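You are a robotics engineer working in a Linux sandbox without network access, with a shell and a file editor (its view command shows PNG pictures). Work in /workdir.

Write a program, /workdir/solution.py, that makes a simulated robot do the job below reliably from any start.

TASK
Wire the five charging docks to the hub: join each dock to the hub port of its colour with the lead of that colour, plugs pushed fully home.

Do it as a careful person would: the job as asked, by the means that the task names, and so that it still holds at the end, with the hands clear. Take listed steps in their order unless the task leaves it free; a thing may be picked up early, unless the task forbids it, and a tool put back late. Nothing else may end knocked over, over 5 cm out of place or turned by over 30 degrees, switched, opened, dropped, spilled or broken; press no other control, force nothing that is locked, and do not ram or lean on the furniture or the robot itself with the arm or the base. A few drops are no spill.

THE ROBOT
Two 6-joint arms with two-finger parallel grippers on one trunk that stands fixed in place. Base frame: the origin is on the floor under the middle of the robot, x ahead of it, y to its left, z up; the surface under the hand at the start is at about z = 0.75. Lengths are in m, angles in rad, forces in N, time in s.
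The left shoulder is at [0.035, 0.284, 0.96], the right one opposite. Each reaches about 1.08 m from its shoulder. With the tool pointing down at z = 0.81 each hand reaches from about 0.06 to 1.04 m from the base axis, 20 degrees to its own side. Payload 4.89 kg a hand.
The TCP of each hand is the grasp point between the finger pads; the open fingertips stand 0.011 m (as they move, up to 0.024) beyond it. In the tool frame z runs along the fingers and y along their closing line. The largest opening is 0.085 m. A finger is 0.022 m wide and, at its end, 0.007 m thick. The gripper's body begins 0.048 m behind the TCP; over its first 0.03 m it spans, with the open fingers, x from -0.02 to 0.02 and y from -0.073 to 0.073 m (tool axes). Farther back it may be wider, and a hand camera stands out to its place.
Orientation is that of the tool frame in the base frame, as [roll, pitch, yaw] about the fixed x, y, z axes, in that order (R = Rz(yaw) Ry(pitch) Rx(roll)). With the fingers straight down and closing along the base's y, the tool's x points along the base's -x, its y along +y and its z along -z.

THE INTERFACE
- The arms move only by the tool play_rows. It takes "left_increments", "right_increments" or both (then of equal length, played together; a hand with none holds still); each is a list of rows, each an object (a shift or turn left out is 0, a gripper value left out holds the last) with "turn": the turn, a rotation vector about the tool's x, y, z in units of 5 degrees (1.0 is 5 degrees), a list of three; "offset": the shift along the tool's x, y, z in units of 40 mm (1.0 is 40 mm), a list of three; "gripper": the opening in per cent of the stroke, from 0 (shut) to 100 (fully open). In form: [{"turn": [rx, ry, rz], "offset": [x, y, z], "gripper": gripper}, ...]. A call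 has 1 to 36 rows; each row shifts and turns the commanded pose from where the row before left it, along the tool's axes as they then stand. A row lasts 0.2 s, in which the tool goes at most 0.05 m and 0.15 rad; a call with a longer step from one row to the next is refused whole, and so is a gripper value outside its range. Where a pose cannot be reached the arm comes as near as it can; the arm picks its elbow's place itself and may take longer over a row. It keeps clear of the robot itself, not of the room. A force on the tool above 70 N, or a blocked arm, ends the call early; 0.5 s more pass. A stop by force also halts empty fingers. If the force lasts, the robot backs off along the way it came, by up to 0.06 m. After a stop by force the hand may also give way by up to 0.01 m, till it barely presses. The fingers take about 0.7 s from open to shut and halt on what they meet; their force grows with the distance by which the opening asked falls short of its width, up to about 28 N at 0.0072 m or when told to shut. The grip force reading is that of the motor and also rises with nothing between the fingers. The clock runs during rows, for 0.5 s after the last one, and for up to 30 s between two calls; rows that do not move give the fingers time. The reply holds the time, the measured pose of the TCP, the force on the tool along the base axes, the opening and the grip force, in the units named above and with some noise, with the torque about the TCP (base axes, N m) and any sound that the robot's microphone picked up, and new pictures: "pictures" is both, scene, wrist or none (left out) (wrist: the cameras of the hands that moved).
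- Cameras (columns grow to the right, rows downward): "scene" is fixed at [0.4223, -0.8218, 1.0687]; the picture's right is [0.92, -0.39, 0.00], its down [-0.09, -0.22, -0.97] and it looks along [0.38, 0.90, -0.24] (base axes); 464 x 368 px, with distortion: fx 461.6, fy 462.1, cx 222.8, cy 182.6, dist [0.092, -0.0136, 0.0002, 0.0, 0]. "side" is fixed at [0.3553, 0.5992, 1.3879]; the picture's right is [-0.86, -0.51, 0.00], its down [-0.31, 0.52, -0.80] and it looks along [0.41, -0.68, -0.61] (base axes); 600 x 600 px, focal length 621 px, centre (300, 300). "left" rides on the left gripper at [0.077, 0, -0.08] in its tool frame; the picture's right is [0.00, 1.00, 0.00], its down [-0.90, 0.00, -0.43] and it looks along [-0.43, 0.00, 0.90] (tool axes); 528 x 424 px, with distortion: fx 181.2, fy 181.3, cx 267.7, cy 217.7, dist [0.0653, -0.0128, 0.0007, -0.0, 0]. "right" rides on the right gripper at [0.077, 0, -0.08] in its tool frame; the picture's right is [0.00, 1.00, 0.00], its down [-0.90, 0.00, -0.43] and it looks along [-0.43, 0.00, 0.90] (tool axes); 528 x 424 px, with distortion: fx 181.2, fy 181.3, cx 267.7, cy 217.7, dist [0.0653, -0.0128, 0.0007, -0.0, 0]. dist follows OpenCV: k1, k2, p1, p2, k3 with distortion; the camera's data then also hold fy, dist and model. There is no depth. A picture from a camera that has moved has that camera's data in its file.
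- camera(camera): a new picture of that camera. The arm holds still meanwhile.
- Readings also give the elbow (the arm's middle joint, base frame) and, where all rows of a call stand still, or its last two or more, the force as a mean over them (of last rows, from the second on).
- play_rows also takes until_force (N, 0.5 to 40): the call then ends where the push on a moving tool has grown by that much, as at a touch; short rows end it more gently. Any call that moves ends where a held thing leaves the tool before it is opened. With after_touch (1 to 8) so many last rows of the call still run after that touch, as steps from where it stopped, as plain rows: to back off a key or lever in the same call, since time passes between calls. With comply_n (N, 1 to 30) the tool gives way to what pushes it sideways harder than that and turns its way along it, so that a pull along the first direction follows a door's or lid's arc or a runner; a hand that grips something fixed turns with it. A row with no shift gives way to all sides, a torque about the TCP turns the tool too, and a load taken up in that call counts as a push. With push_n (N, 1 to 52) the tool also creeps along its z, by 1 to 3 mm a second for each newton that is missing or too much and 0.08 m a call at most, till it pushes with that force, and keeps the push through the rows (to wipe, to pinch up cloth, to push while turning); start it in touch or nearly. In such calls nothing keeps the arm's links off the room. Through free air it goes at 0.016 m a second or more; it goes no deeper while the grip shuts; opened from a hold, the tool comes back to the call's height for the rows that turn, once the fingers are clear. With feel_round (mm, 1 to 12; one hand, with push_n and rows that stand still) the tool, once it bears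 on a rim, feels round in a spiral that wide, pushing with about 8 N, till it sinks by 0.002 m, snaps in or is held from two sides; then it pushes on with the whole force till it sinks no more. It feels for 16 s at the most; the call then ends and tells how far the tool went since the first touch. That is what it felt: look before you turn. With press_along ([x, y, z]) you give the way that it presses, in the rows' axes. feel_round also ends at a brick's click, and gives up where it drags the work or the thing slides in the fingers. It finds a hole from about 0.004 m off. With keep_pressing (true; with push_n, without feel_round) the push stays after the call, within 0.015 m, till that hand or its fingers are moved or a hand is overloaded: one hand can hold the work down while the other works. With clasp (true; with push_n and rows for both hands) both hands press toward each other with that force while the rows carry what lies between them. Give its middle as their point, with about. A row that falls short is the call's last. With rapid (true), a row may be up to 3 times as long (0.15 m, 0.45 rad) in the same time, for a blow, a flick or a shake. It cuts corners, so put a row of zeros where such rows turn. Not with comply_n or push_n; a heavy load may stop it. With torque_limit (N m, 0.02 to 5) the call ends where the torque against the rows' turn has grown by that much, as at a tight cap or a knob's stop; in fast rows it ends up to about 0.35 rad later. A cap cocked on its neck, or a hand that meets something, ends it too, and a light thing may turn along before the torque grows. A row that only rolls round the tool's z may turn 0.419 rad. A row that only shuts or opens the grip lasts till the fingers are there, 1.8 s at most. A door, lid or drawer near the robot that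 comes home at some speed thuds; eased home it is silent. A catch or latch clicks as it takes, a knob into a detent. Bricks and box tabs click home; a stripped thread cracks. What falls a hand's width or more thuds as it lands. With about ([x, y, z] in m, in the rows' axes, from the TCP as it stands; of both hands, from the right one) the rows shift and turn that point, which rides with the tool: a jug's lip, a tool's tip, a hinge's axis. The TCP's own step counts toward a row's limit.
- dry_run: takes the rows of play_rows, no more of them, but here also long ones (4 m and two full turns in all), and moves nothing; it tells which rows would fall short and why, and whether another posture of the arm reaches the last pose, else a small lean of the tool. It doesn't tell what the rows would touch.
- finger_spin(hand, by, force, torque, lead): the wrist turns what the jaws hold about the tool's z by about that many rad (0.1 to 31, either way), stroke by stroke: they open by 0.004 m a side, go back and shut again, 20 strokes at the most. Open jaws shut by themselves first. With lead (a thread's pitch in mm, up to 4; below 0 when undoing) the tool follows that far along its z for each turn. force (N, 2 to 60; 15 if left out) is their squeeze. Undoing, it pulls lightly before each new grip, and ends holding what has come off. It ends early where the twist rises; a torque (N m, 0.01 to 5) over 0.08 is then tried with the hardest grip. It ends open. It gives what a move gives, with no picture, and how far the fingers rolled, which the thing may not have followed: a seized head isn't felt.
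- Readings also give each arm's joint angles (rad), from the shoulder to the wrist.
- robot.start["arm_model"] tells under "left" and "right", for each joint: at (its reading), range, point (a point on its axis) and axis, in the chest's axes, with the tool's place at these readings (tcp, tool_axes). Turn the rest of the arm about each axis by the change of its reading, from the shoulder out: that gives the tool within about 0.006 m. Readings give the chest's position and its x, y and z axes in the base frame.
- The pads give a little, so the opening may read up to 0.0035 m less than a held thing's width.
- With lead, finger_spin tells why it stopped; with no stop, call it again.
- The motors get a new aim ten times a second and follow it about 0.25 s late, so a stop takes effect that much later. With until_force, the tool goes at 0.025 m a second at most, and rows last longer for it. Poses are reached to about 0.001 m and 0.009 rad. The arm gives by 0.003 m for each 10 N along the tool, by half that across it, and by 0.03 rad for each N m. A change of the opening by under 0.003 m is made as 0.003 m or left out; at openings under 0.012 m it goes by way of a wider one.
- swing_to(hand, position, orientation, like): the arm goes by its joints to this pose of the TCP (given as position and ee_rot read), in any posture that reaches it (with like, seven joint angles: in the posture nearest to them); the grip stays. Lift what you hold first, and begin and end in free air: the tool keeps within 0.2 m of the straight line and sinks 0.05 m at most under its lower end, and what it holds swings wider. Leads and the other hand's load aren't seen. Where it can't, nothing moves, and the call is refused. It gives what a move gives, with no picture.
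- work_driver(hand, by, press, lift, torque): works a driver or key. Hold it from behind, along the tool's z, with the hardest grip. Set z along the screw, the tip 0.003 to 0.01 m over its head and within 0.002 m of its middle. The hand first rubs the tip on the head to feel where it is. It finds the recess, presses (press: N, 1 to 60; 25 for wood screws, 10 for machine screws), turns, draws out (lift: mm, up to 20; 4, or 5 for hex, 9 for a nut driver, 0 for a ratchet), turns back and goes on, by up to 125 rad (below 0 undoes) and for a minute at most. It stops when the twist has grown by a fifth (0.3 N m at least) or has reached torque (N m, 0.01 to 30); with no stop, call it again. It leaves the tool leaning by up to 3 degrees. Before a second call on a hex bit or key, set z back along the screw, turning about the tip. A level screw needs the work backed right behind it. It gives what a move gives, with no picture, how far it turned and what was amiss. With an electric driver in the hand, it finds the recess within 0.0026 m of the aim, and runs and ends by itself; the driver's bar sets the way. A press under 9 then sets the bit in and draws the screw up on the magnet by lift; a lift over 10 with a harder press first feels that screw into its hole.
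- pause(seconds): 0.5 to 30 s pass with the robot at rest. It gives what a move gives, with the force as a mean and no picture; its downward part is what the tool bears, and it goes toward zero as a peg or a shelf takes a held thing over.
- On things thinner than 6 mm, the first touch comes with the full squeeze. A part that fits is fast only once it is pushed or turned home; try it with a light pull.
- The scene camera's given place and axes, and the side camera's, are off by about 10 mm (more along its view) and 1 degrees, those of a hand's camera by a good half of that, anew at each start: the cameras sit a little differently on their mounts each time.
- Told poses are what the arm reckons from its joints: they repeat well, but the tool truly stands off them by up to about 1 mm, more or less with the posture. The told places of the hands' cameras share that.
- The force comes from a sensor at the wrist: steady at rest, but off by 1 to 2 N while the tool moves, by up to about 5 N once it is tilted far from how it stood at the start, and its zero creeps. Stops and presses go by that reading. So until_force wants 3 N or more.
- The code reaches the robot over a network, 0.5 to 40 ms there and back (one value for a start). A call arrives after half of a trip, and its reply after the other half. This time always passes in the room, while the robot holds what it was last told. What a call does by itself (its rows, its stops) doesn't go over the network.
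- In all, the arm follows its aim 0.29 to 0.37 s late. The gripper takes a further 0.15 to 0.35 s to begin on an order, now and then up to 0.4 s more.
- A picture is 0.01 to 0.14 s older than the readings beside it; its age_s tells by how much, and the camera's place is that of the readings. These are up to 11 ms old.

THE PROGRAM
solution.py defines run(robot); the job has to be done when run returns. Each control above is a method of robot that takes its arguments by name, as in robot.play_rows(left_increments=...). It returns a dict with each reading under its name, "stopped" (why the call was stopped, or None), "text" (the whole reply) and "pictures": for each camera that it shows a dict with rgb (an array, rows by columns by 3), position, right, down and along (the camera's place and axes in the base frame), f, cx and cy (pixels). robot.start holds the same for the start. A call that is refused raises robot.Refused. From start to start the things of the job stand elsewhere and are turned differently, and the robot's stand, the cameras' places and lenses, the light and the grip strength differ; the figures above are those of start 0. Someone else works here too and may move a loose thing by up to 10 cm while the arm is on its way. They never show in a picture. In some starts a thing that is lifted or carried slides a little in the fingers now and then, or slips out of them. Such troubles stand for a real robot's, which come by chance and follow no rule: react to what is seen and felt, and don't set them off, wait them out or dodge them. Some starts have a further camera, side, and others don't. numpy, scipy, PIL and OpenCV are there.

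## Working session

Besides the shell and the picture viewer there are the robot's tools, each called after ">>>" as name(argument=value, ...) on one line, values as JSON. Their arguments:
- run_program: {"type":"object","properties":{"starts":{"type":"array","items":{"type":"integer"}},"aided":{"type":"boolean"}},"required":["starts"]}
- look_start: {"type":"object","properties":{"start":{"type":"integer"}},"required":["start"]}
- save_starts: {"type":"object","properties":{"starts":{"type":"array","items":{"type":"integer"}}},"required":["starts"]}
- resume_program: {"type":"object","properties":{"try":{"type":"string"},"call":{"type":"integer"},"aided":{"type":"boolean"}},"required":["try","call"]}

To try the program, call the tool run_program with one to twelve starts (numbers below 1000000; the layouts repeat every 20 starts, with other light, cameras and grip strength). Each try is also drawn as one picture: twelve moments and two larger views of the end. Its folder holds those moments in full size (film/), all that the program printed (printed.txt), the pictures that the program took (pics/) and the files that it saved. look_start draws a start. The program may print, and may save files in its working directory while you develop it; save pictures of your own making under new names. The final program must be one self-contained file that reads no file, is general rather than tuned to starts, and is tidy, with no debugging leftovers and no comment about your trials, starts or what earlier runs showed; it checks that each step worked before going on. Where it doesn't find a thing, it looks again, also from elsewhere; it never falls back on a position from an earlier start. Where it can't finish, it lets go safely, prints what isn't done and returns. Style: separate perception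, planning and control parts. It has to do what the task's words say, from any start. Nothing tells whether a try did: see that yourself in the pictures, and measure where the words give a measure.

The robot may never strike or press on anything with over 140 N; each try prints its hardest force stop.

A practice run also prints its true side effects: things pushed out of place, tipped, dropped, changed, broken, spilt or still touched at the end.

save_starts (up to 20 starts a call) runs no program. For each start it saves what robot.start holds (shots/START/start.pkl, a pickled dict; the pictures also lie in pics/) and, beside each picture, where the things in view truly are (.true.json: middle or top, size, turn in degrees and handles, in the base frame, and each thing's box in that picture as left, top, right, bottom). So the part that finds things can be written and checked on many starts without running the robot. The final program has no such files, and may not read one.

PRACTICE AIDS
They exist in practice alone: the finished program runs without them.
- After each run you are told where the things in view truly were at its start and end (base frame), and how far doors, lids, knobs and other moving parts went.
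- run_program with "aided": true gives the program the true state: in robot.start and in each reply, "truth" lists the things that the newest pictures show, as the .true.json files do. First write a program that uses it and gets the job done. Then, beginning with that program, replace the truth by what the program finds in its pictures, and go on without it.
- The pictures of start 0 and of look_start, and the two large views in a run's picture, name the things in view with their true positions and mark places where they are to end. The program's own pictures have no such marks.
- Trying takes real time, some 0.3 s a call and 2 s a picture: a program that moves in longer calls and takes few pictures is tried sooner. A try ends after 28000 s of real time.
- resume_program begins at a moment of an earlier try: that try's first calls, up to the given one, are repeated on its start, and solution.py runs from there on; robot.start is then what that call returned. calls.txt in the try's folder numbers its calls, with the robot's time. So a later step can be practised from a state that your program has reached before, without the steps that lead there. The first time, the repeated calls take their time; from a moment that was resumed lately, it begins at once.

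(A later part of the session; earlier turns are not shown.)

```bash
cd /workdir && wc -l src/* && cat build.sh && cat src/a_head.py src/b_perception.py
```

```text
   86 src/a_head.py
  416 src/b_perception.py
  226 src/c_planning.py
  358 src/d_control.py
   56 src/z_dev.py
 1142 total
#!/bin/bash
cd /workdir; cat src/a_head.py src/b_perception.py src/c_planning.py src/d_control.py > core.py
cp core.py solution.py; [ "$1" = final ] || cat src/z_dev.py >> solution.py
python3 -m py_compile solution.py
"""Wires five charging docks to a hub with the leads of their colours.

Perception: the hand cameras find the ports (which also calibrates the camera
mounts), the plugs and the cords.  Planning: picks the next plug, the hand, the
way in between the cords and, where one hand cannot reach both plug and port,
a place to hand the plug over.  Control: moves the arms and checks each step.
"""
from dataclasses import dataclass

import cv2
import numpy as np
from scipy import ndimage
from scipy.optimize import least_squares
from scipy.spatial.transform import Rotation

HANDS = ("left", "right")
SIDE = {"left": 1.0, "right": -1.0}
HUES = {"red": (-25, 11), "orange": (11, 38), "yellow": (38, 75),
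        "green": (90, 175), "blue": (195, 255)}
COLOURS = tuple(HUES)
KINDS = ("wide", "small")              # wide plugs go to the hub, small ones to the docks

# The parts.  A plug's frame sits in the front face of its body, x pointing out of the tip.
BODY_LENGTH, BODY_HEIGHT, BODY_ROUNDING = 0.0257, 0.0082, 0.0015
BODY_WIDTH = {"wide": 0.0165, "small": 0.0130}
TIP_LENGTH = {"wide": 0.009, "small": 0.007}
SLEEVE_END, SLEEVE_RADII, CORD_RADIUS = 0.035, (0.0043, 0.00275), 0.0022
CORD_LENGTH = 0.40
SLOT_HEIGHT, PLATE_HALF, HOUSING_HEIGHT = 0.038, 0.017, 0.062
ROUGH_TABLE_HEIGHT = 0.75

# The gripper.
STROKE, FINGER_REACH, FINGER_HALF_WIDTH, FINGER_THICKNESS = 0.085, 0.0236, 0.011, 0.007
FINGERS_DOWN = np.diag([-1.0, 1.0, -1.0])


def turn(yaw=0.0, pitch=0.0, roll=0.0):
    return Rotation.from_euler("xyz", [roll, pitch, yaw]).as_matrix()


def grid(*axes):
    """All combinations of the given values, one per row."""
    return np.stack(np.meshgrid(*axes, indexing="ij"), -1).reshape(-1, len(axes))


class Pose:
    """A rigid frame: origin p and axes R (as columns)."""

    def __init__(self, p, R=np.eye(3)):
        self.p, self.R = np.array(p, float), np.array(R, float)

    def __matmul__(self, other):
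        return Pose(self.apply(other.p), self.R @ other.R)

    def inverse(self):
        return Pose(-self.R.T @ self.p, self.R.T)

    def apply(self, points):
        return np.asarray(points) @ self.R.T + self.p

    def local(self, points):
        return (np.asarray(points) - self.p) @ self.R

    def slid(self, x=0.0, y=0.0, z=0.0):
        """Shifted along its own axes."""
        return Pose(self.apply([x, y, z]), self.R)

    def shifted(self, shift):
        return Pose(self.p + shift, self.R)

    def raised(self, height):
        return self.shifted([0.0, 0.0, height])

    @property
    def yaw(self):
        return float(np.arctan2(self.R[1, 0], self.R[0, 0]))

    @property
    def pitch(self):
        return float(-np.arcsin(np.clip(self.R[2, 0], -1, 1)))

    @property
    def roll(self):
        return float(np.arctan2(self.R[2, 1], self.R[2, 2]))


# ======================================================================================
# Perception
# ======================================================================================

class View:
    """One picture of a hand camera: its geometry and its pixels sorted by colour."""

    def __init__(self, picture, mount=np.zeros(6)):
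        axes = np.column_stack([picture["right"], picture["down"], picture["along"]])
        self.told = Pose(picture["position"], Rotation.from_matrix(axes).as_matrix())
        self.focal = np.array([picture["f"], picture.get("fy", picture["f"])])
        self.centre = np.array([picture["cx"], picture["cy"]])
        self.distortion = np.array(picture.get("dist", np.zeros(5)), float)
        self.set_mount(mount)

        rgb = picture["rgb"].astype(np.float32)
        sample = rgb[::4, ::4].reshape(-1, 3)
        top = sample.max(axis=1)
        greys = sample[(top > 45) & (top < 235) & (np.ptp(sample, axis=1) < 0.35 * top)]
        if len(greys):
            rgb /= np.median(greys / greys.mean(axis=1, keepdims=True), axis=0)
        self.value, self.chroma = rgb.max(axis=2), np.ptp(rgb, axis=2)
        hue, saturation, value = cv2.split(
            cv2.cvtColor(cv2.GaussianBlur(rgb, (0, 0), 0.6), cv2.COLOR_RGB2HSV))
        self.hue = np.where(hue > 300, hue - 360, hue)
        vivid = (saturation > 0.40) & (saturation * value > 28)
        self.labels = np.zeros(hue.shape, np.uint8)
        for number, (low, high) in enumerate(HUES.values(), 1):
            self.labels[vivid & (self.hue >= low) & (self.hue < high)] = number
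        self._covers = {}

    def set_mount(self, mount):
        """Applies the camera's offset from its told place (shift and turn, own axes)."""
        self.pose = self.told @ Pose(mount[:3], Rotation.from_rotvec(mount[3:]).as_matrix())

    def mask(self, colour):
        return self.labels == COLOURS.index(colour) + 1

    def cover(self, colour):
        """How much of each pixel a thing of this colour covers, from 0 to 1."""
        if colour not in self._covers:
            low, high = HUES[colour]
            chroma = self.chroma * ((self.hue >= low - 3) & (self.hue < high + 3))
            inside = cv2.GaussianBlur(chroma * self.mask(colour), (0, 0), 0.8)
            full = np.maximum(cv2.dilate(inside, np.ones((5, 5))), 42)
            self._covers[colour] = np.clip((chroma / full - 0.2) / 0.6, 0, 1)
        return self._covers[colour]

    def project(self, points):
        q = self.pose.local(points)
        depth = np.maximum(q[..., 2], 1e-3)
        x, y = q[..., 0] / depth, q[..., 1] / depth
        r2 = np.minimum(x * x + y * y, 4.5)
        k1, k2, p1, p2, k3 = self.distortion
        k = 1 + r2 * (k1 + r2 * (k2 + r2 * k3))
        return np.stack([x * k + 2 * p1 * x * y + p2 * (r2 + 2 * x * x),
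                         y * k + p1 * (r2 + 2 * y * y) + 2 * p2 * x * y], -1) * self.focal + self.centre

    def hit(self, pixel, origin, normal):
        """Where the ray through a pixel meets a plane."""
        matrix = np.array([[self.focal[0], 0, self.centre[0]], [0, self.focal[1], self.centre[1]], [0, 0, 1]])
        x, y = cv2.undistortPoints(np.array([[pixel]], float), matrix, self.distortion).ravel()
        ray = self.pose.R @ [x, y, 1.0]
        return self.pose.p + ray * ((origin - self.pose.p) @ normal) / (ray @ normal)

    def scale(self, point):
        """Pixels per metre at a point."""
        step = self.pose.R[:, 0] * 1e-3
        return 1e3 * np.linalg.norm(self.project(point + step) - self.project(point))

    def in_frame(self, pixels):
        rows, columns = self.labels.shape
        return ((pixels[..., 0] >= 1) & (pixels[..., 0] < columns - 2)
                & (pixels[..., 1] >= 1) & (pixels[..., 1] < rows - 2))

    def unhidden(self, pixels):
        """Whether pixels lie in the frame and clear of the hand's own fingers."""
        x, y = np.moveaxis((pixels - self.centre) / self.focal, -1, 0)
        return self.in_frame(pixels) & (y < np.where(np.abs(x) < 0.85, 0.12, 0.45))

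    @staticmethod
    def sample(image, pixels):
        columns = np.clip(np.rint(pixels[..., 0]), 0, image.shape[1] - 1).astype(int)
        rows = np.clip(np.rint(pixels[..., 1]), 0, image.shape[0] - 1).astype(int)
        return image[rows, columns]


# ---- ports ---------------------------------------------------------------------------

@dataclass
class Sighting:
    """A port's slot in one picture."""
    view: View
    key: tuple          # colour and kind of plug that it takes
    pixel: np.ndarray


def find_slots(view):
    """Finds coloured plates with a dark slot; they are the hub's if what surrounds them is dark."""
    sightings = []
    for colour in COLOURS:
        blobs, _ = ndimage.label(view.mask(colour))
        for number, box in enumerate(ndimage.find_objects(blobs), 1):
            if any(s.start < 1 or s.stop >= n for s, n in zip(box, blobs.shape)):
                continue
            box = tuple(slice(max(s.start - 5, 0), s.stop + 5) for s in box)
            blob = blobs[box] == number
            plate = ndimage.binary_fill_holes(blob)
            if plate.sum() < 110 or blob.sum() < 0.72 * plate.sum():
                continue
            outline = np.argwhere(plate).astype(np.int32)
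            if plate.sum() < 0.88 * cv2.contourArea(cv2.convexHull(outline)):
                continue
            fading = 1 - view.chroma[box] / np.median(view.chroma[box][blob])
            spots, count = ndimage.label((fading > 0.4) & ndimage.binary_erosion(plate, iterations=2))
            if not count:
                continue
            spot = spots == 1 + np.argmax(np.bincount(spots.ravel())[1:])
            bright = np.median(view.value[box][blob])
            if spot.sum() < 5 or view.value[box][spot].min() > 0.8 * bright:
                continue
            near = ndimage.binary_dilation(spot, iterations=2) & plate
            middle = np.array(ndimage.center_of_mass(np.clip((fading - 0.15) / 0.6, 0, 1) * near))
            if np.linalg.norm(middle - outline.mean(axis=0)) > 0.14 * np.sqrt(plate.sum()):
                continue
            around = ndimage.binary_dilation(plate, iterations=3) & ~ndimage.binary_dilation(plate)
            grey = (view.value[box] - view.chroma[box])[around]
            kind = "small" if np.median(grey) > 0.5 * bright else "wide"
            sightings.append(Sighting(view, (colour, kind), middle[::-1] + [box[1].start, box[0].start]))
    return sightings


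def row_frame(points):
    """The frame of the row of ports: on the table under their line, x into the faces."""
    points = np.array(points)
    across = np.linalg.svd(points[:, :2] - points[:, :2].mean(axis=0))[2][0]
    across = across * np.sign(across[1])
    return Pose(points.mean(axis=0) - [0, 0, SLOT_HEIGHT], turn(yaw=np.arctan2(-across[0], across[1])))


def find_row(views):
    """The row's rough frame and its ports' rough places from distant views, or None."""
    level = np.array([0, 0, ROUGH_TABLE_HEIGHT + SLOT_HEIGHT])
    points = np.array([s.view.hit(s.pixel, level, np.array([0, 0, 1.0]))
                       for view in views for s in find_slots(view)]).reshape(-1, 3)
    best = points[:0]
    for a in points:
        for b in points[np.linalg.norm(points - a, axis=1) > 0.15]:
            on_line = points[np.abs(row_frame([a, b]).local(points)[:, 0]) < 0.02]
            best = max(best, on_line, key=len)
    return (row_frame(best), best) if len(best) >= 5 else None


def calibrate(sightings, row):
    """Solves for one camera's mount and the ports' places together; None if they do not agree."""
    guesses = {}
    for s in sightings:
        point = s.view.hit(s.pixel, row.p, row.R[:, 0])
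        if abs(row.local(point)[2] - SLOT_HEIGHT) < 0.035:
            guesses.setdefault(s.key, []).append((s, point))
    keys, used, start = list(guesses), [], []
    for key in keys:
        middle = sorted((point for _, point in guesses[key]), key=lambda p: p[1])[len(guesses[key]) // 2]
        used += [s for s, point in guesses[key] if np.linalg.norm(point - middle) < 0.04]
        start.append(middle)
    if len(keys) < 3 or len(used) < 14:
        return None
    views = {s.view for s in used}

    def residuals(x):
        for view in views:
            view.set_mount(x[:6])
        points = x[6:].reshape(-1, 3)
        off_line = row_frame(points).local(points)[:, [0, 2]] - [0, SLOT_HEIGHT]
        return np.concatenate([s.view.project(points[keys.index(s.key)]) - s.pixel for s in used]
                              + [off_line.ravel() * 400, x[:6] * 20])

    fit = least_squares(residuals, np.concatenate([np.zeros(6)] + start),
                        loss="soft_l1", f_scale=0.3, x_scale=0.01)
    errors = np.linalg.norm(residuals(fit.x)[:2 * len(used)].reshape(-1, 2), axis=1)
    if np.median(errors) > 0.6:
        return None
    agreeing = [s.key for s, error in zip(used, errors) if error < 1.0]
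    ports = {key: point for key, point in zip(keys, fit.x[6:].reshape(-1, 3)) if agreeing.count(key) >= 2}
    return fit.x[:6], ports


# ---- plugs ---------------------------------------------------------------------------

@dataclass
class Plug:
    colour: str
    kind: str
    pose: Pose
    width: float
    misfit: float       # root mean square difference between the model's outline and the pictures

    @property
    def key(self):
        return self.colour, self.kind

    @property
    def middle(self):
        return self.pose.apply([-BODY_LENGTH / 2, 0, 0])


BOX_CORNERS = grid([-1.0, 1.0], [-1.0, 1.0], [-1.0, 1.0])
GOOD_FIT = 0.21


def body_corners(pose, width):
    """The corners of the box that, grown by the rounding, is the plug's body."""
    half = np.array([BODY_LENGTH, width, BODY_HEIGHT]) / 2 - BODY_ROUNDING
    return pose.apply(BOX_CORNERS * half - [BODY_LENGTH / 2, 0, 0])


def outside_hull(corners, pixels):
    """How far pixels lie outside the convex hull of some picture points."""
    hull = corners[cv2.convexHull(corners.astype(np.float32), returnPoints=False)[:, 0]]
    edges = np.roll(hull, -1, axis=0) - hull
    normals = edges[:, ::-1] * [1, -1] / (np.linalg.norm(edges, axis=1, keepdims=True) + 1e-9)
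    return (pixels @ normals.T - (hull * normals).sum(axis=1)).max(axis=1)


def outside_plug(view, pose, width, scale, pixels):
    """How far pixels lie outside the outline of a plug's body, sleeve and first piece of cord."""
    axis = np.outer([-BODY_LENGTH, -SLEEVE_END, -SLEEVE_END - 0.015], [1, 0, 0])
    points = view.project(np.vstack([body_corners(pose, width), pose.apply(axis)]))
    distance = outside_hull(points[:8], pixels) - BODY_ROUNDING * scale
    for a, b, (first, last) in ((points[8], points[9], SLEEVE_RADII),
                                (points[9], points[10], (CORD_RADIUS, CORD_RADIUS))):
        share = np.clip((pixels - a) @ (b - a) / ((b - a) @ (b - a) + 1e-9), 0, 1)
        off_axis = np.linalg.norm(pixels - a - share[:, None] * (b - a), axis=1)
        distance = np.minimum(distance, off_axis - (first + (last - first) * share) * scale)
    return distance


def pixels_on_plug(view, colour, pose, width, margin, usable):
    """The pixels on and around a plug that tell about its outline, with their cover."""
    middle = pose.apply([-0.018, 0, 0])
    scale = view.scale(middle)
    span = np.arange(-int(0.032 * scale) - margin, int(0.032 * scale) + margin + 1)
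    pixels = grid(span, span) + np.rint(view.project(middle))
    pixels = pixels[outside_plug(view, pose, width, scale, pixels) < margin]
    cord = view.project(pose.apply([-SLEEVE_END - 0.015, 0, 0]))
    others = ndimage.binary_dilation((view.labels > 0) & ~view.mask(colour))
    keep = (usable(view, pixels) & ~view.sample(others, pixels)
            & (np.linalg.norm(pixels - cord, axis=1) > 0.008 * scale + margin / 2))
    return view, scale, pixels[keep], view.sample(view.cover(colour), pixels[keep])


def fit_plug(views, colour, pose, width, doubt, usable=View.unhidden, table=None, rounds=(6, 3)):
    """Fits the plug's model to pictures and returns its pose, width and misfit.

    doubt tells how far the given values may be off: x, y, z of the body's middle, roll, pitch,
    yaw (all in the plug's axes) and the width.  With table, the body rests at that height.
    """
    doubt = np.array(doubt, float)
    unit = np.minimum(doubt, [1e-3, 1e-3, 1e-3, 0.05, 0.05, 0.05, 1e-3])
    middle = pose.slid(x=-BODY_LENGTH / 2)

    def decode(x):
        change = x * unit
        moved = middle @ Pose(change[:3], Rotation.from_rotvec(change[3:6]).as_matrix())
        return moved.slid(x=BODY_LENGTH / 2), width + change[6]

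    def differences(x, patches, softness):
        trial, trial_width = decode(x)
        return np.concatenate([
            np.clip(0.5 - outside_plug(view, trial, trial_width, scale, pixels) / softness, 0, 1) - cover
            for view, scale, pixels, cover in patches])

    def residuals(x, patches, softness):
        priors = list(0.6 * x * unit / doubt)
        if table is not None:
            lowest = body_corners(*decode(x))[:, 2].min() - BODY_ROUNDING
            priors.append((lowest - table + 0.0002) / 0.0003)
        return np.concatenate([differences(x, patches, softness), priors])

    x = np.zeros(7)
    for margin in rounds:
        patches = [pixels_on_plug(view, colour, *decode(x), margin, usable) for view in views]
        patches = [patch for patch in patches if len(patch[2]) > 60]
        if not patches:
            return pose, width, np.inf
        softness = max(1.6, margin * 0.55)
        x = least_squares(residuals, x, args=(patches, softness), max_nfev=12, xtol=1e-2, ftol=1e-3).x
    return *decode(x), float(np.sqrt(np.mean(differences(x, patches, softness) ** 2)))


def fit_seated_plug(views, key, port):
    """How far a plug stands out of its port, or None if there is no plug in it."""
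    plate = port.apply(np.insert(grid([-1, 1], [-1, 1]) * PLATE_HALF, 0, 0, axis=1))

    def off_plate(view, pixels):
        return view.unhidden(pixels) & (outside_hull(view.project(plate), pixels) > 2)

    pose, _, misfit = fit_plug(views, key[0], port.slid(x=-0.001), BODY_WIDTH[key[1]],
                               (0.005, 0.001, 0.0002, 0.01, 0.01, 0.01, 1e-5), off_plate)
    gap = -port.local(pose.p)[0]
    return gap if misfit < 0.28 and -0.003 < gap < TIP_LENGTH[key[1]] else None


class Bench:
    """The table in front of the ports as several views show it: cords and loose plugs."""

    CELL = 0.002
    XS = np.arange(-0.33, -0.003, CELL)
    YS = np.arange(-0.62, 0.62, CELL)

    def __init__(self, views, row):
        self.views, self.row = views, row
        self.cells = grid(self.XS, self.YS, [0.0])
        self.shape = len(self.XS), len(self.YS)
        self.cords = self._carve()

    def _carve(self):
        """For each colour, the cells above which the views agree on something of that colour."""
        bits = [np.zeros(view.labels.shape, np.uint8) for view in self.views]
        for image, view in zip(bits, self.views):
            for number, colour in enumerate(COLOURS):
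                image |= ndimage.binary_dilation(view.mask(colour)).astype(np.uint8) << number
        found = np.zeros((len(COLOURS), len(self.cells)), bool)
        for height in np.arange(0.002, SLOT_HEIGHT + 0.008, 0.003):
            points = self.row.apply(self.cells + [0, 0, height])
            left = np.arange(len(points))
            seen, blank = np.zeros((2, len(points)), np.int8)
            votes = np.zeros(found.shape, np.int8)
            for image, view in zip(bits, self.views):
                pixels = view.project(points[left])
                visible = view.unhidden(pixels)
                colours = view.sample(image, pixels) * visible
                seen[left] += visible
                blank[left] += visible & (colours == 0)
                votes[:, left] += (colours >> np.arange(len(COLOURS), dtype=np.uint8)[:, None] & 1).astype(np.int8)
                left = left[blank[left] < 2]
            found |= (votes >= np.maximum(2, seen - 1)) & (blank <= (seen > 3))
        return {colour: layer.reshape(self.shape) for colour, layer in zip(COLOURS, found)}

    def lookup(self, layer, points):
        """The values of a map at points given in the base frame."""
        local = self.row.local(points)
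        i = np.clip(np.rint((local[..., 0] - self.XS[0]) / self.CELL), 0, self.shape[0] - 1).astype(int)
        j = np.clip(np.rint((local[..., 1] - self.YS[0]) / self.CELL), 0, self.shape[1] - 1).astype(int)
        return layer[i, j]

    def _share(self, colour, height):
        """For each cell at a height, the share of the views that show this colour there."""
        points = self.row.apply(self.cells + [0, 0, height])
        own, seen = np.zeros((2, len(points)))
        for view in self.views:
            pixels = view.project(points)
            visible, label = view.unhidden(pixels), view.sample(view.labels, pixels)
            own += visible * np.where(label == COLOURS.index(colour) + 1, 1.0, 0.3 * (label > 0))
            seen += visible
        return (own / np.maximum(seen, 2)).reshape(self.shape)

    def _best_match(self, share, place):
        """The level pose near a place at which a map looks most like a plug with its cord."""
        parts = ((grid(np.arange(-0.010, 0.011, 0.004), [-0.004, 0, 0.004], [0]), 1.0),
                 (grid(np.arange(-0.010, 0.011, 0.004), [-0.012, 0.012], [0]), -0.7),
                 (grid([-0.019, 0.018], [-0.007, 0.007], [0]), -0.4),
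                 (grid([0.017, 0.021], [-0.002, 0.002], [0]), -0.4),
                 (grid(np.arange(-0.032, -0.015, 0.004), [0], [0]), 0.4))
        offsets = np.arange(-0.008, 0.0081, 0.002)
        middles = place + grid(offsets, offsets, [0])
        best = -np.inf, None
        for yaw in np.radians(np.arange(-180, 180, 6)):
            axes = turn(yaw)
            scores = sum(weight * self.lookup(share, middles[:, None] + points @ axes.T).mean(axis=1)
                         for points, weight in parts)
            if scores.max() > best[0]:
                best = scores.max(), Pose(middles[scores.argmax()], axes).slid(x=BODY_LENGTH / 2)
        return best

    def _fit(self, colour, pose):
        """Fits a plug in the nearest views, lying flat or else on its side."""
        views = [view for view in self.views if view.unhidden(view.project(pose.p))]
        views = sorted(views, key=lambda view: np.linalg.norm(view.pose.p - pose.p))[:4]
        doubt = 0.02, 0.02, 0.004, 0.25, 0.2, 0.5, 0.002
        fits = [fit_plug(views, colour, pose, 0.0148, doubt)]
        if fits[0][2] > 0.13 or fits[0][1] < 0.012:
            upright = pose.raised(0.003) @ Pose([0, 0, 0], turn(roll=np.pi / 2))
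            fits.append(fit_plug(views, colour, upright, 0.0148, doubt))
        pose, width, misfit = min(fits, key=lambda fit: fit[2])
        return Plug(colour, "wide" if width > 0.0148 else "small", pose, width, misfit)

    def find_plugs(self, colour, kinds):
        """The loose plugs of a colour; kinds tells which of its two are not in their ports."""
        plugs = []
        for height in (0.005, 0.014, 0.024, 0.034):
            share = self._share(colour, height)
            density = ndimage.gaussian_filter(share, 0.004 / self.CELL)
            peaks = np.flatnonzero((density == ndimage.maximum_filter(density, 11)) & (density > 0.5))
            for peak in peaks[np.argsort(-density.ravel()[peaks])][:5]:
                place = self.row.apply(self.cells[peak] + [0, 0, height - 0.001])
                if any(np.linalg.norm(plug.middle - place) < 0.016 for plug in plugs):
                    continue
                score, pose = self._best_match(share, place)
                if score < 0.6:
                    continue
                plug = self._fit(colour, pose)
                x, _, z = self.row.local(plug.pose.p)
                in_port = x > -0.008 and abs(z - SLOT_HEIGHT) < 0.005
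                if (plug.misfit < GOOD_FIT and 0.0115 < plug.width < 0.0185 and not in_port
                        and all(np.linalg.norm(other.middle - plug.middle) > 0.008 for other in plugs)):
                    plugs.append(plug)
            if len(plugs) >= len(kinds):
                break
        plugs = sorted(sorted(plugs, key=lambda plug: plug.misfit)[:len(kinds)], key=lambda plug: -plug.width)
        if len(plugs) == len(kinds):
            for plug, kind in zip(plugs, kinds):
                plug.kind = kind
        return plugs
```

```bash
cd /workdir && cat src/c_planning.py
```

```text
# ======================================================================================
# Planning
# ======================================================================================

TILTS = np.radians([0, 5, 10, 15])     # leaning the fingers forward adds reach
GRIP_BACK = 0.015                      # the pads' middle lies this far behind the body's front
TABLE_GAP = 0.0007                     # between the fingertips and the table
CARRY_HEIGHT = 0.064                   # of a carried plug above the table
STAGE_BACK = 0.075                     # from the ports, where a held plug is looked at


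def level(pose):
    return Pose(pose.p, turn(pose.yaw))


def tool_at(pose, tilt):
    """The tool's pose for gripping a level plug, the fingertips flush with its underside."""
    axes = turn(pitch=-tilt) @ FINGERS_DOWN
    fingertips = [-GRIP_BACK, 0, TABLE_GAP - BODY_HEIGHT / 2 + FINGER_HALF_WIDTH * np.sin(tilt)]
    return pose @ Pose(fingertips - axes[:, 2] * FINGER_REACH, axes)


def on_table(pose, table):
    """A plug's level pose as it would lie on the table, unless it hangs well above it."""
    height = pose.apply([-GRIP_BACK, 0, 0])[2]
    height = table + BODY_HEIGHT / 2 if height < table + 0.012 else height - 0.003
    return Pose([*pose.p[:2], height], turn(pose.yaw))


class Reach:
    """What one arm can reach without stretching its elbow straight."""

    def __init__(self, start, hand):
        model = start["arm_model"][hand]
        points, axes = np.array(model["point"]), np.array(model["axis"])
        self.side = SIDE[hand]
        self.shoulder = np.array([*points[0, :2], points[1, 2]]) + start["chest position"]
        self.length = (np.linalg.norm(np.cross(points[3] - points[1], axes[1]))
                       + np.linalg.norm(np.cross(points[4] - points[3], axes[3])))
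        self.sideways = abs((points[5] - points[0]) @ axes[1])
        self.wrist = abs((points[6] - points[5]) @ axes[5])
        self.tool = abs((model["tcp"] - points[5]) @ axes[6])

    def covers(self, tool, margin=0.018):
        wrist = tool.p - tool.R[:, 2] * self.tool - self.shoulder
        heading = np.arctan2(wrist[1], wrist[0]) + self.side * np.arcsin(
            min(1.0, self.sideways / np.hypot(*wrist[:2])))
        outward, across = turn(heading).T[:2]
        link = np.cross(tool.R[:, 2], across)
        wrist = wrist - link / np.linalg.norm(link) * self.wrist
        return np.hypot(wrist @ outward, wrist[2]) < self.length - margin

    def nearest(self, tool):
        """The pose itself, or one drawn toward the arm's foot until it is in reach."""
        inward = (self.shoulder - tool.p) * [1, 1, 0]
        while not self.covers(tool):
            tool = tool.shifted(0.005 * inward / np.linalg.norm(inward))
        return tool


def tool_in_row(row, x, y, z, yaw=0.0, tilt=0.0, roll=0.0):
    return row @ Pose([x, y, z], turn(roll=roll) @ turn(yaw, -tilt) @ FINGERS_DOWN)


def calibration_poses(row, first, last):
    """Close looks at the ports between two places along the row, with the hand turned every way."""
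    looks = ((0.0, 0.060, 0.085, 0.0, 0.35, 0.0), (0.1, 0.060, 0.090, 0.6, 0.10, 0.0),
             (0.15, 0.045, 0.075, 0.0, 0.0, 0.0), (0.2, 0.050, 0.080, 0.0, 0.55, 0.0),
             (0.3, 0.060, 0.090, -0.6, 0.10, 0.0), (0.4, 0.060, 0.100, 0.0, -0.25, 0.0),
             (0.5, 0.060, 0.095, 0.0, 0.20, 0.4), (0.6, 0.060, 0.095, 0.0, 0.20, -0.4),
             (0.7, 0.045, 0.075, 0.0, 0.0, 0.0), (0.8, 0.060, 0.090, 0.6, 0.30, 0.0),
             (0.9, 0.060, 0.090, -0.6, 0.30, 0.0), (1.0, 0.045, 0.075, 0.0, 0.0, 0.0),
             (1.0, 0.050, 0.080, 0.0, 0.55, 0.0))
    return [tool_in_row(row, -back, first + share * (last - first), height, *angles)
            for share, back, height, *angles in looks]


def survey_poses(row, variant):
    """Three pairs of places from which both hands together see the table in front of the ports."""
    dx, dy = ((0.0, 0.0), (-0.04, 0.05), (0.01, -0.05))[variant % 3]
    looks = ((0.12, -0.37, -0.10, 0.09), (0.26, -0.24, -0.14, 0.21), (0.39, -0.09, -0.065, 0.0))
    return [{"left": tool_in_row(row, x + dx, left + dy, 0.16, tilt=tilt),
             "right": tool_in_row(row, x + dx, right + dy, 0.16, tilt=tilt)}
            for left, right, x, tilt in looks]


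@dataclass
class Grasp:
    hand: str
    tilt: float
    entry: float            # the fingers come down this far ahead of the grip and slide to it
    opening: float          # of the fingers as they come down
    back_out: bool          # a cord over the plug's nose has to be left behind before lifting
    cost: float


@dataclass
class Job:
    plug: Plug
    grasp: Grasp
    spot: Pose = None       # where to lay the plug down again; without one it goes into its port


class Planner:
    """Chooses the next job from the state of the bench."""

    def __init__(self, bench, plugs, ports, reach):
        self.bench, self.plugs, self.ports, self.reach = bench, plugs, ports, reach
        self.row = bench.row
        self.foreign = {colour: np.any([layer for other, layer in bench.cords.items() if other != colour], axis=0)
                        for colour in COLOURS}

    def _partner(self, plug):
        return next((other for other in self.plugs if other.colour == plug.colour and other is not plug), None)

    def _partner_port(self, plug):
        return self.ports[plug.colour, KINDS[1 - KINDS.index(plug.kind)]]

    def _clears_housings(self, tool, opening):
        outline = ((0.011, 0.008, FINGER_REACH), (0.011, 0.012, -0.008), (0.0195, 0.012, -0.016),
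                   (0.0135, 0.030, -0.020), (0.020, 0.040, -0.040), (0.040, 0.040, -0.065))
        points = self.row.local(tool.apply([[sx * x, sy * (opening / 2 + y), z]
                                            for x, y, z in outline for sx in (-1, 1) for sy in (-1, 1)]))
        return bool(np.all((points[:, 0] < -0.002) | (points[:, 2] > HOUSING_HEIGHT)))

    def _in_the_way(self, plug, pose, entry, opening):
        """The share of the fingers' footprint that cords take up."""
        half = opening / 2 + FINGER_THICKNESS
        local = grid(np.linspace(-1, 1, 12) * FINGER_HALF_WIDTH + entry - GRIP_BACK,
                     np.linspace(-half, half, 19), [0])
        points = pose.apply(local)
        own_reach = np.where(np.abs(local[:, 0] + 0.011) < 0.028, BODY_WIDTH[plug.kind] / 2 + 0.007, opening / 2)
        own = self.bench.lookup(self.bench.cords[plug.colour], points) & (np.abs(local[:, 1]) > own_reach)
        return float(np.mean(own | self.bench.lookup(self.foreign[plug.colour], points)))

    def grasp(self, plug, hand, tilt):
        """The cheapest way for this hand to get its fingers beside the plug, or None."""
        pose, width = on_table(plug.pose, self.row.p[2]), BODY_WIDTH[plug.kind]
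        if abs(pose.yaw) > 2.6:
            return None
        entries = [(0.0, width + 0.009, 0.0), (0.0, width + 0.005, 0.3)]
        for entry in np.arange(0.006, 0.061, 0.006):
            for signed in (entry, -entry):
                beyond = signed > 0.038 or signed < -0.026
                entries.append((signed, 0.013 if beyond else width + 0.005, 1.0 + 25 * entry))
        nose = pose.apply(grid(np.arange(-0.006, 0.013, 0.002), [-0.006, 0, 0.006], [0]))
        covered = bool(self.bench.lookup(self.foreign[plug.colour], nose).any())
        options = []
        for entry, opening, cost in entries:
            tools = [tool_at(pose.slid(x=x), tilt) for x in (0.0, entry)]
            if all(self.reach[hand].covers(tool.raised(height)) and self._clears_housings(tool, width + 0.009)
                   for tool in tools for height in (0.0, CARRY_HEIGHT)):
                taken = self._in_the_way(plug, pose, entry, opening)
                cost += (1.0 + 30 * taken) * (taken > 0) + 0.5 * covered + 2 * tilt
                options.append(Grasp(hand, tilt, entry, opening, covered or entry < 0, cost))
        return min(options, key=lambda option: option.cost, default=None)

    def _carriers(self, key):
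        """The hands and tilts that can push a plug into this port."""
        port = self.ports[key]
        poses = port.slid(x=0.005), port.slid(x=-0.012, z=CARRY_HEIGHT - SLOT_HEIGHT)
        return [(hand, tilt) for tilt in TILTS for hand in HANDS
                if all(self.reach[hand].covers(tool_at(pose, tilt)) for pose in poses)]

    def free_spot(self, plug, hand, tilt):
        """A clear place where this hand can lay the plug and one that reaches its port can take it."""
        port, partner = self.ports[plug.key], self._partner(plug)
        anchor = self._partner_port(plug).p if partner is None else partner.pose.p
        room = ndimage.distance_transform_edt(~self.foreign[plug.colour]) * Bench.CELL
        footprint = grid(np.arange(-0.03, 0.011, 0.008), [-0.012, 0, 0.012], [0])
        carriers = self._carriers(plug.key)
        spots = []
        for x, y, yaw in grid(np.arange(-0.19, -0.045, 0.015), np.arange(-0.45, 0.45, 0.012), [-0.35, 0, 0.35]):
            spot = self.row @ Pose([x, y, BODY_HEIGHT / 2], turn(yaw))
            span = np.linalg.norm(spot.p - anchor)
            if span < 0.06 or (partner is None and span > 0.8 * CORD_LENGTH):
                continue
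            clearance = self.bench.lookup(room, spot.apply(footprint)).min()
            way = np.linalg.norm(spot.p - plug.pose.p) + np.linalg.norm(spot.p - port.p)
            lean = np.clip(self.row.local(spot.p)[1] - self.row.local(anchor)[1], -0.3, 0.3)
            spots.append((way + 12 * max(0.0, 0.025 - clearance) + 0.08 * abs(yaw - lean), spot))
        for _, spot in sorted(spots, key=lambda pair: pair[0]):
            above = spot.raised(CARRY_HEIGHT)
            if self.reach[hand].covers(tool_at(above, tilt)) and any(
                    self.reach[taker].covers(tool_at(above, lean), margin=0.05) for taker, lean in carriers):
                return spot
        return None

    def _order_cost(self, plug):
        """Prefers to finish a lead, not to cross its two ends, and not to lay it over loose plugs."""
        partner = self._partner(plug)
        if partner is None:
            return -1.5
        here, there, goal, far = (self.row.local(pose.p)[1] for pose in (
            plug.pose, partner.pose, self.ports[plug.key], self._partner_port(plug)))
        crosses = (goal - there) * (goal - far) < 0.02 * abs(goal - far)
        half = abs(goal - far) / 2
        depth = np.sqrt(max(2 * (CORD_LENGTH / np.pi) ** 2 - half ** 2, 0.0))
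        angles = np.linspace(0, np.pi, 40)
        arc = np.column_stack([-SLEEVE_END - depth * np.sin(angles), (goal + far) / 2 + half * np.cos(angles)])
        gaps = [np.linalg.norm(arc - self.row.local(other.middle)[:2], axis=1).min()
                for other in self.plugs if other.colour != plug.colour]
        return 3.0 * crosses + 0.7 * sum(np.exp(-(gap / 0.03) ** 2) for gap in gaps) + abs(goal - here)

    def choose(self, setbacks):
        """The best job, or None; setbacks counts the failed attempts for each plug."""
        options = []
        for plug in self.plugs:
            carriers = self._carriers(plug.key)
            for hand in HANDS:
                for tilt in TILTS:
                    grasp = self.grasp(plug, hand, tilt)
                    if grasp is not None:
                        direct = (hand, tilt) in carriers
                        cost = self._order_cost(plug) + grasp.cost + 1.5 * setbacks[plug.key]
                        options.append((cost + (0.0 if direct else 0.9), direct, plug, grasp))
        for _, direct, plug, grasp in sorted(options, key=lambda option: option[0]):
            if direct:
                return Job(plug, grasp)
            if not any(other[1] and other[2] is plug and other[3].cost < grasp.cost + 2 for other in options):
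                spot = self.free_spot(plug, grasp.hand, grasp.tilt)
                if spot is not None:
                    return Job(plug, grasp, spot)
        return None
```

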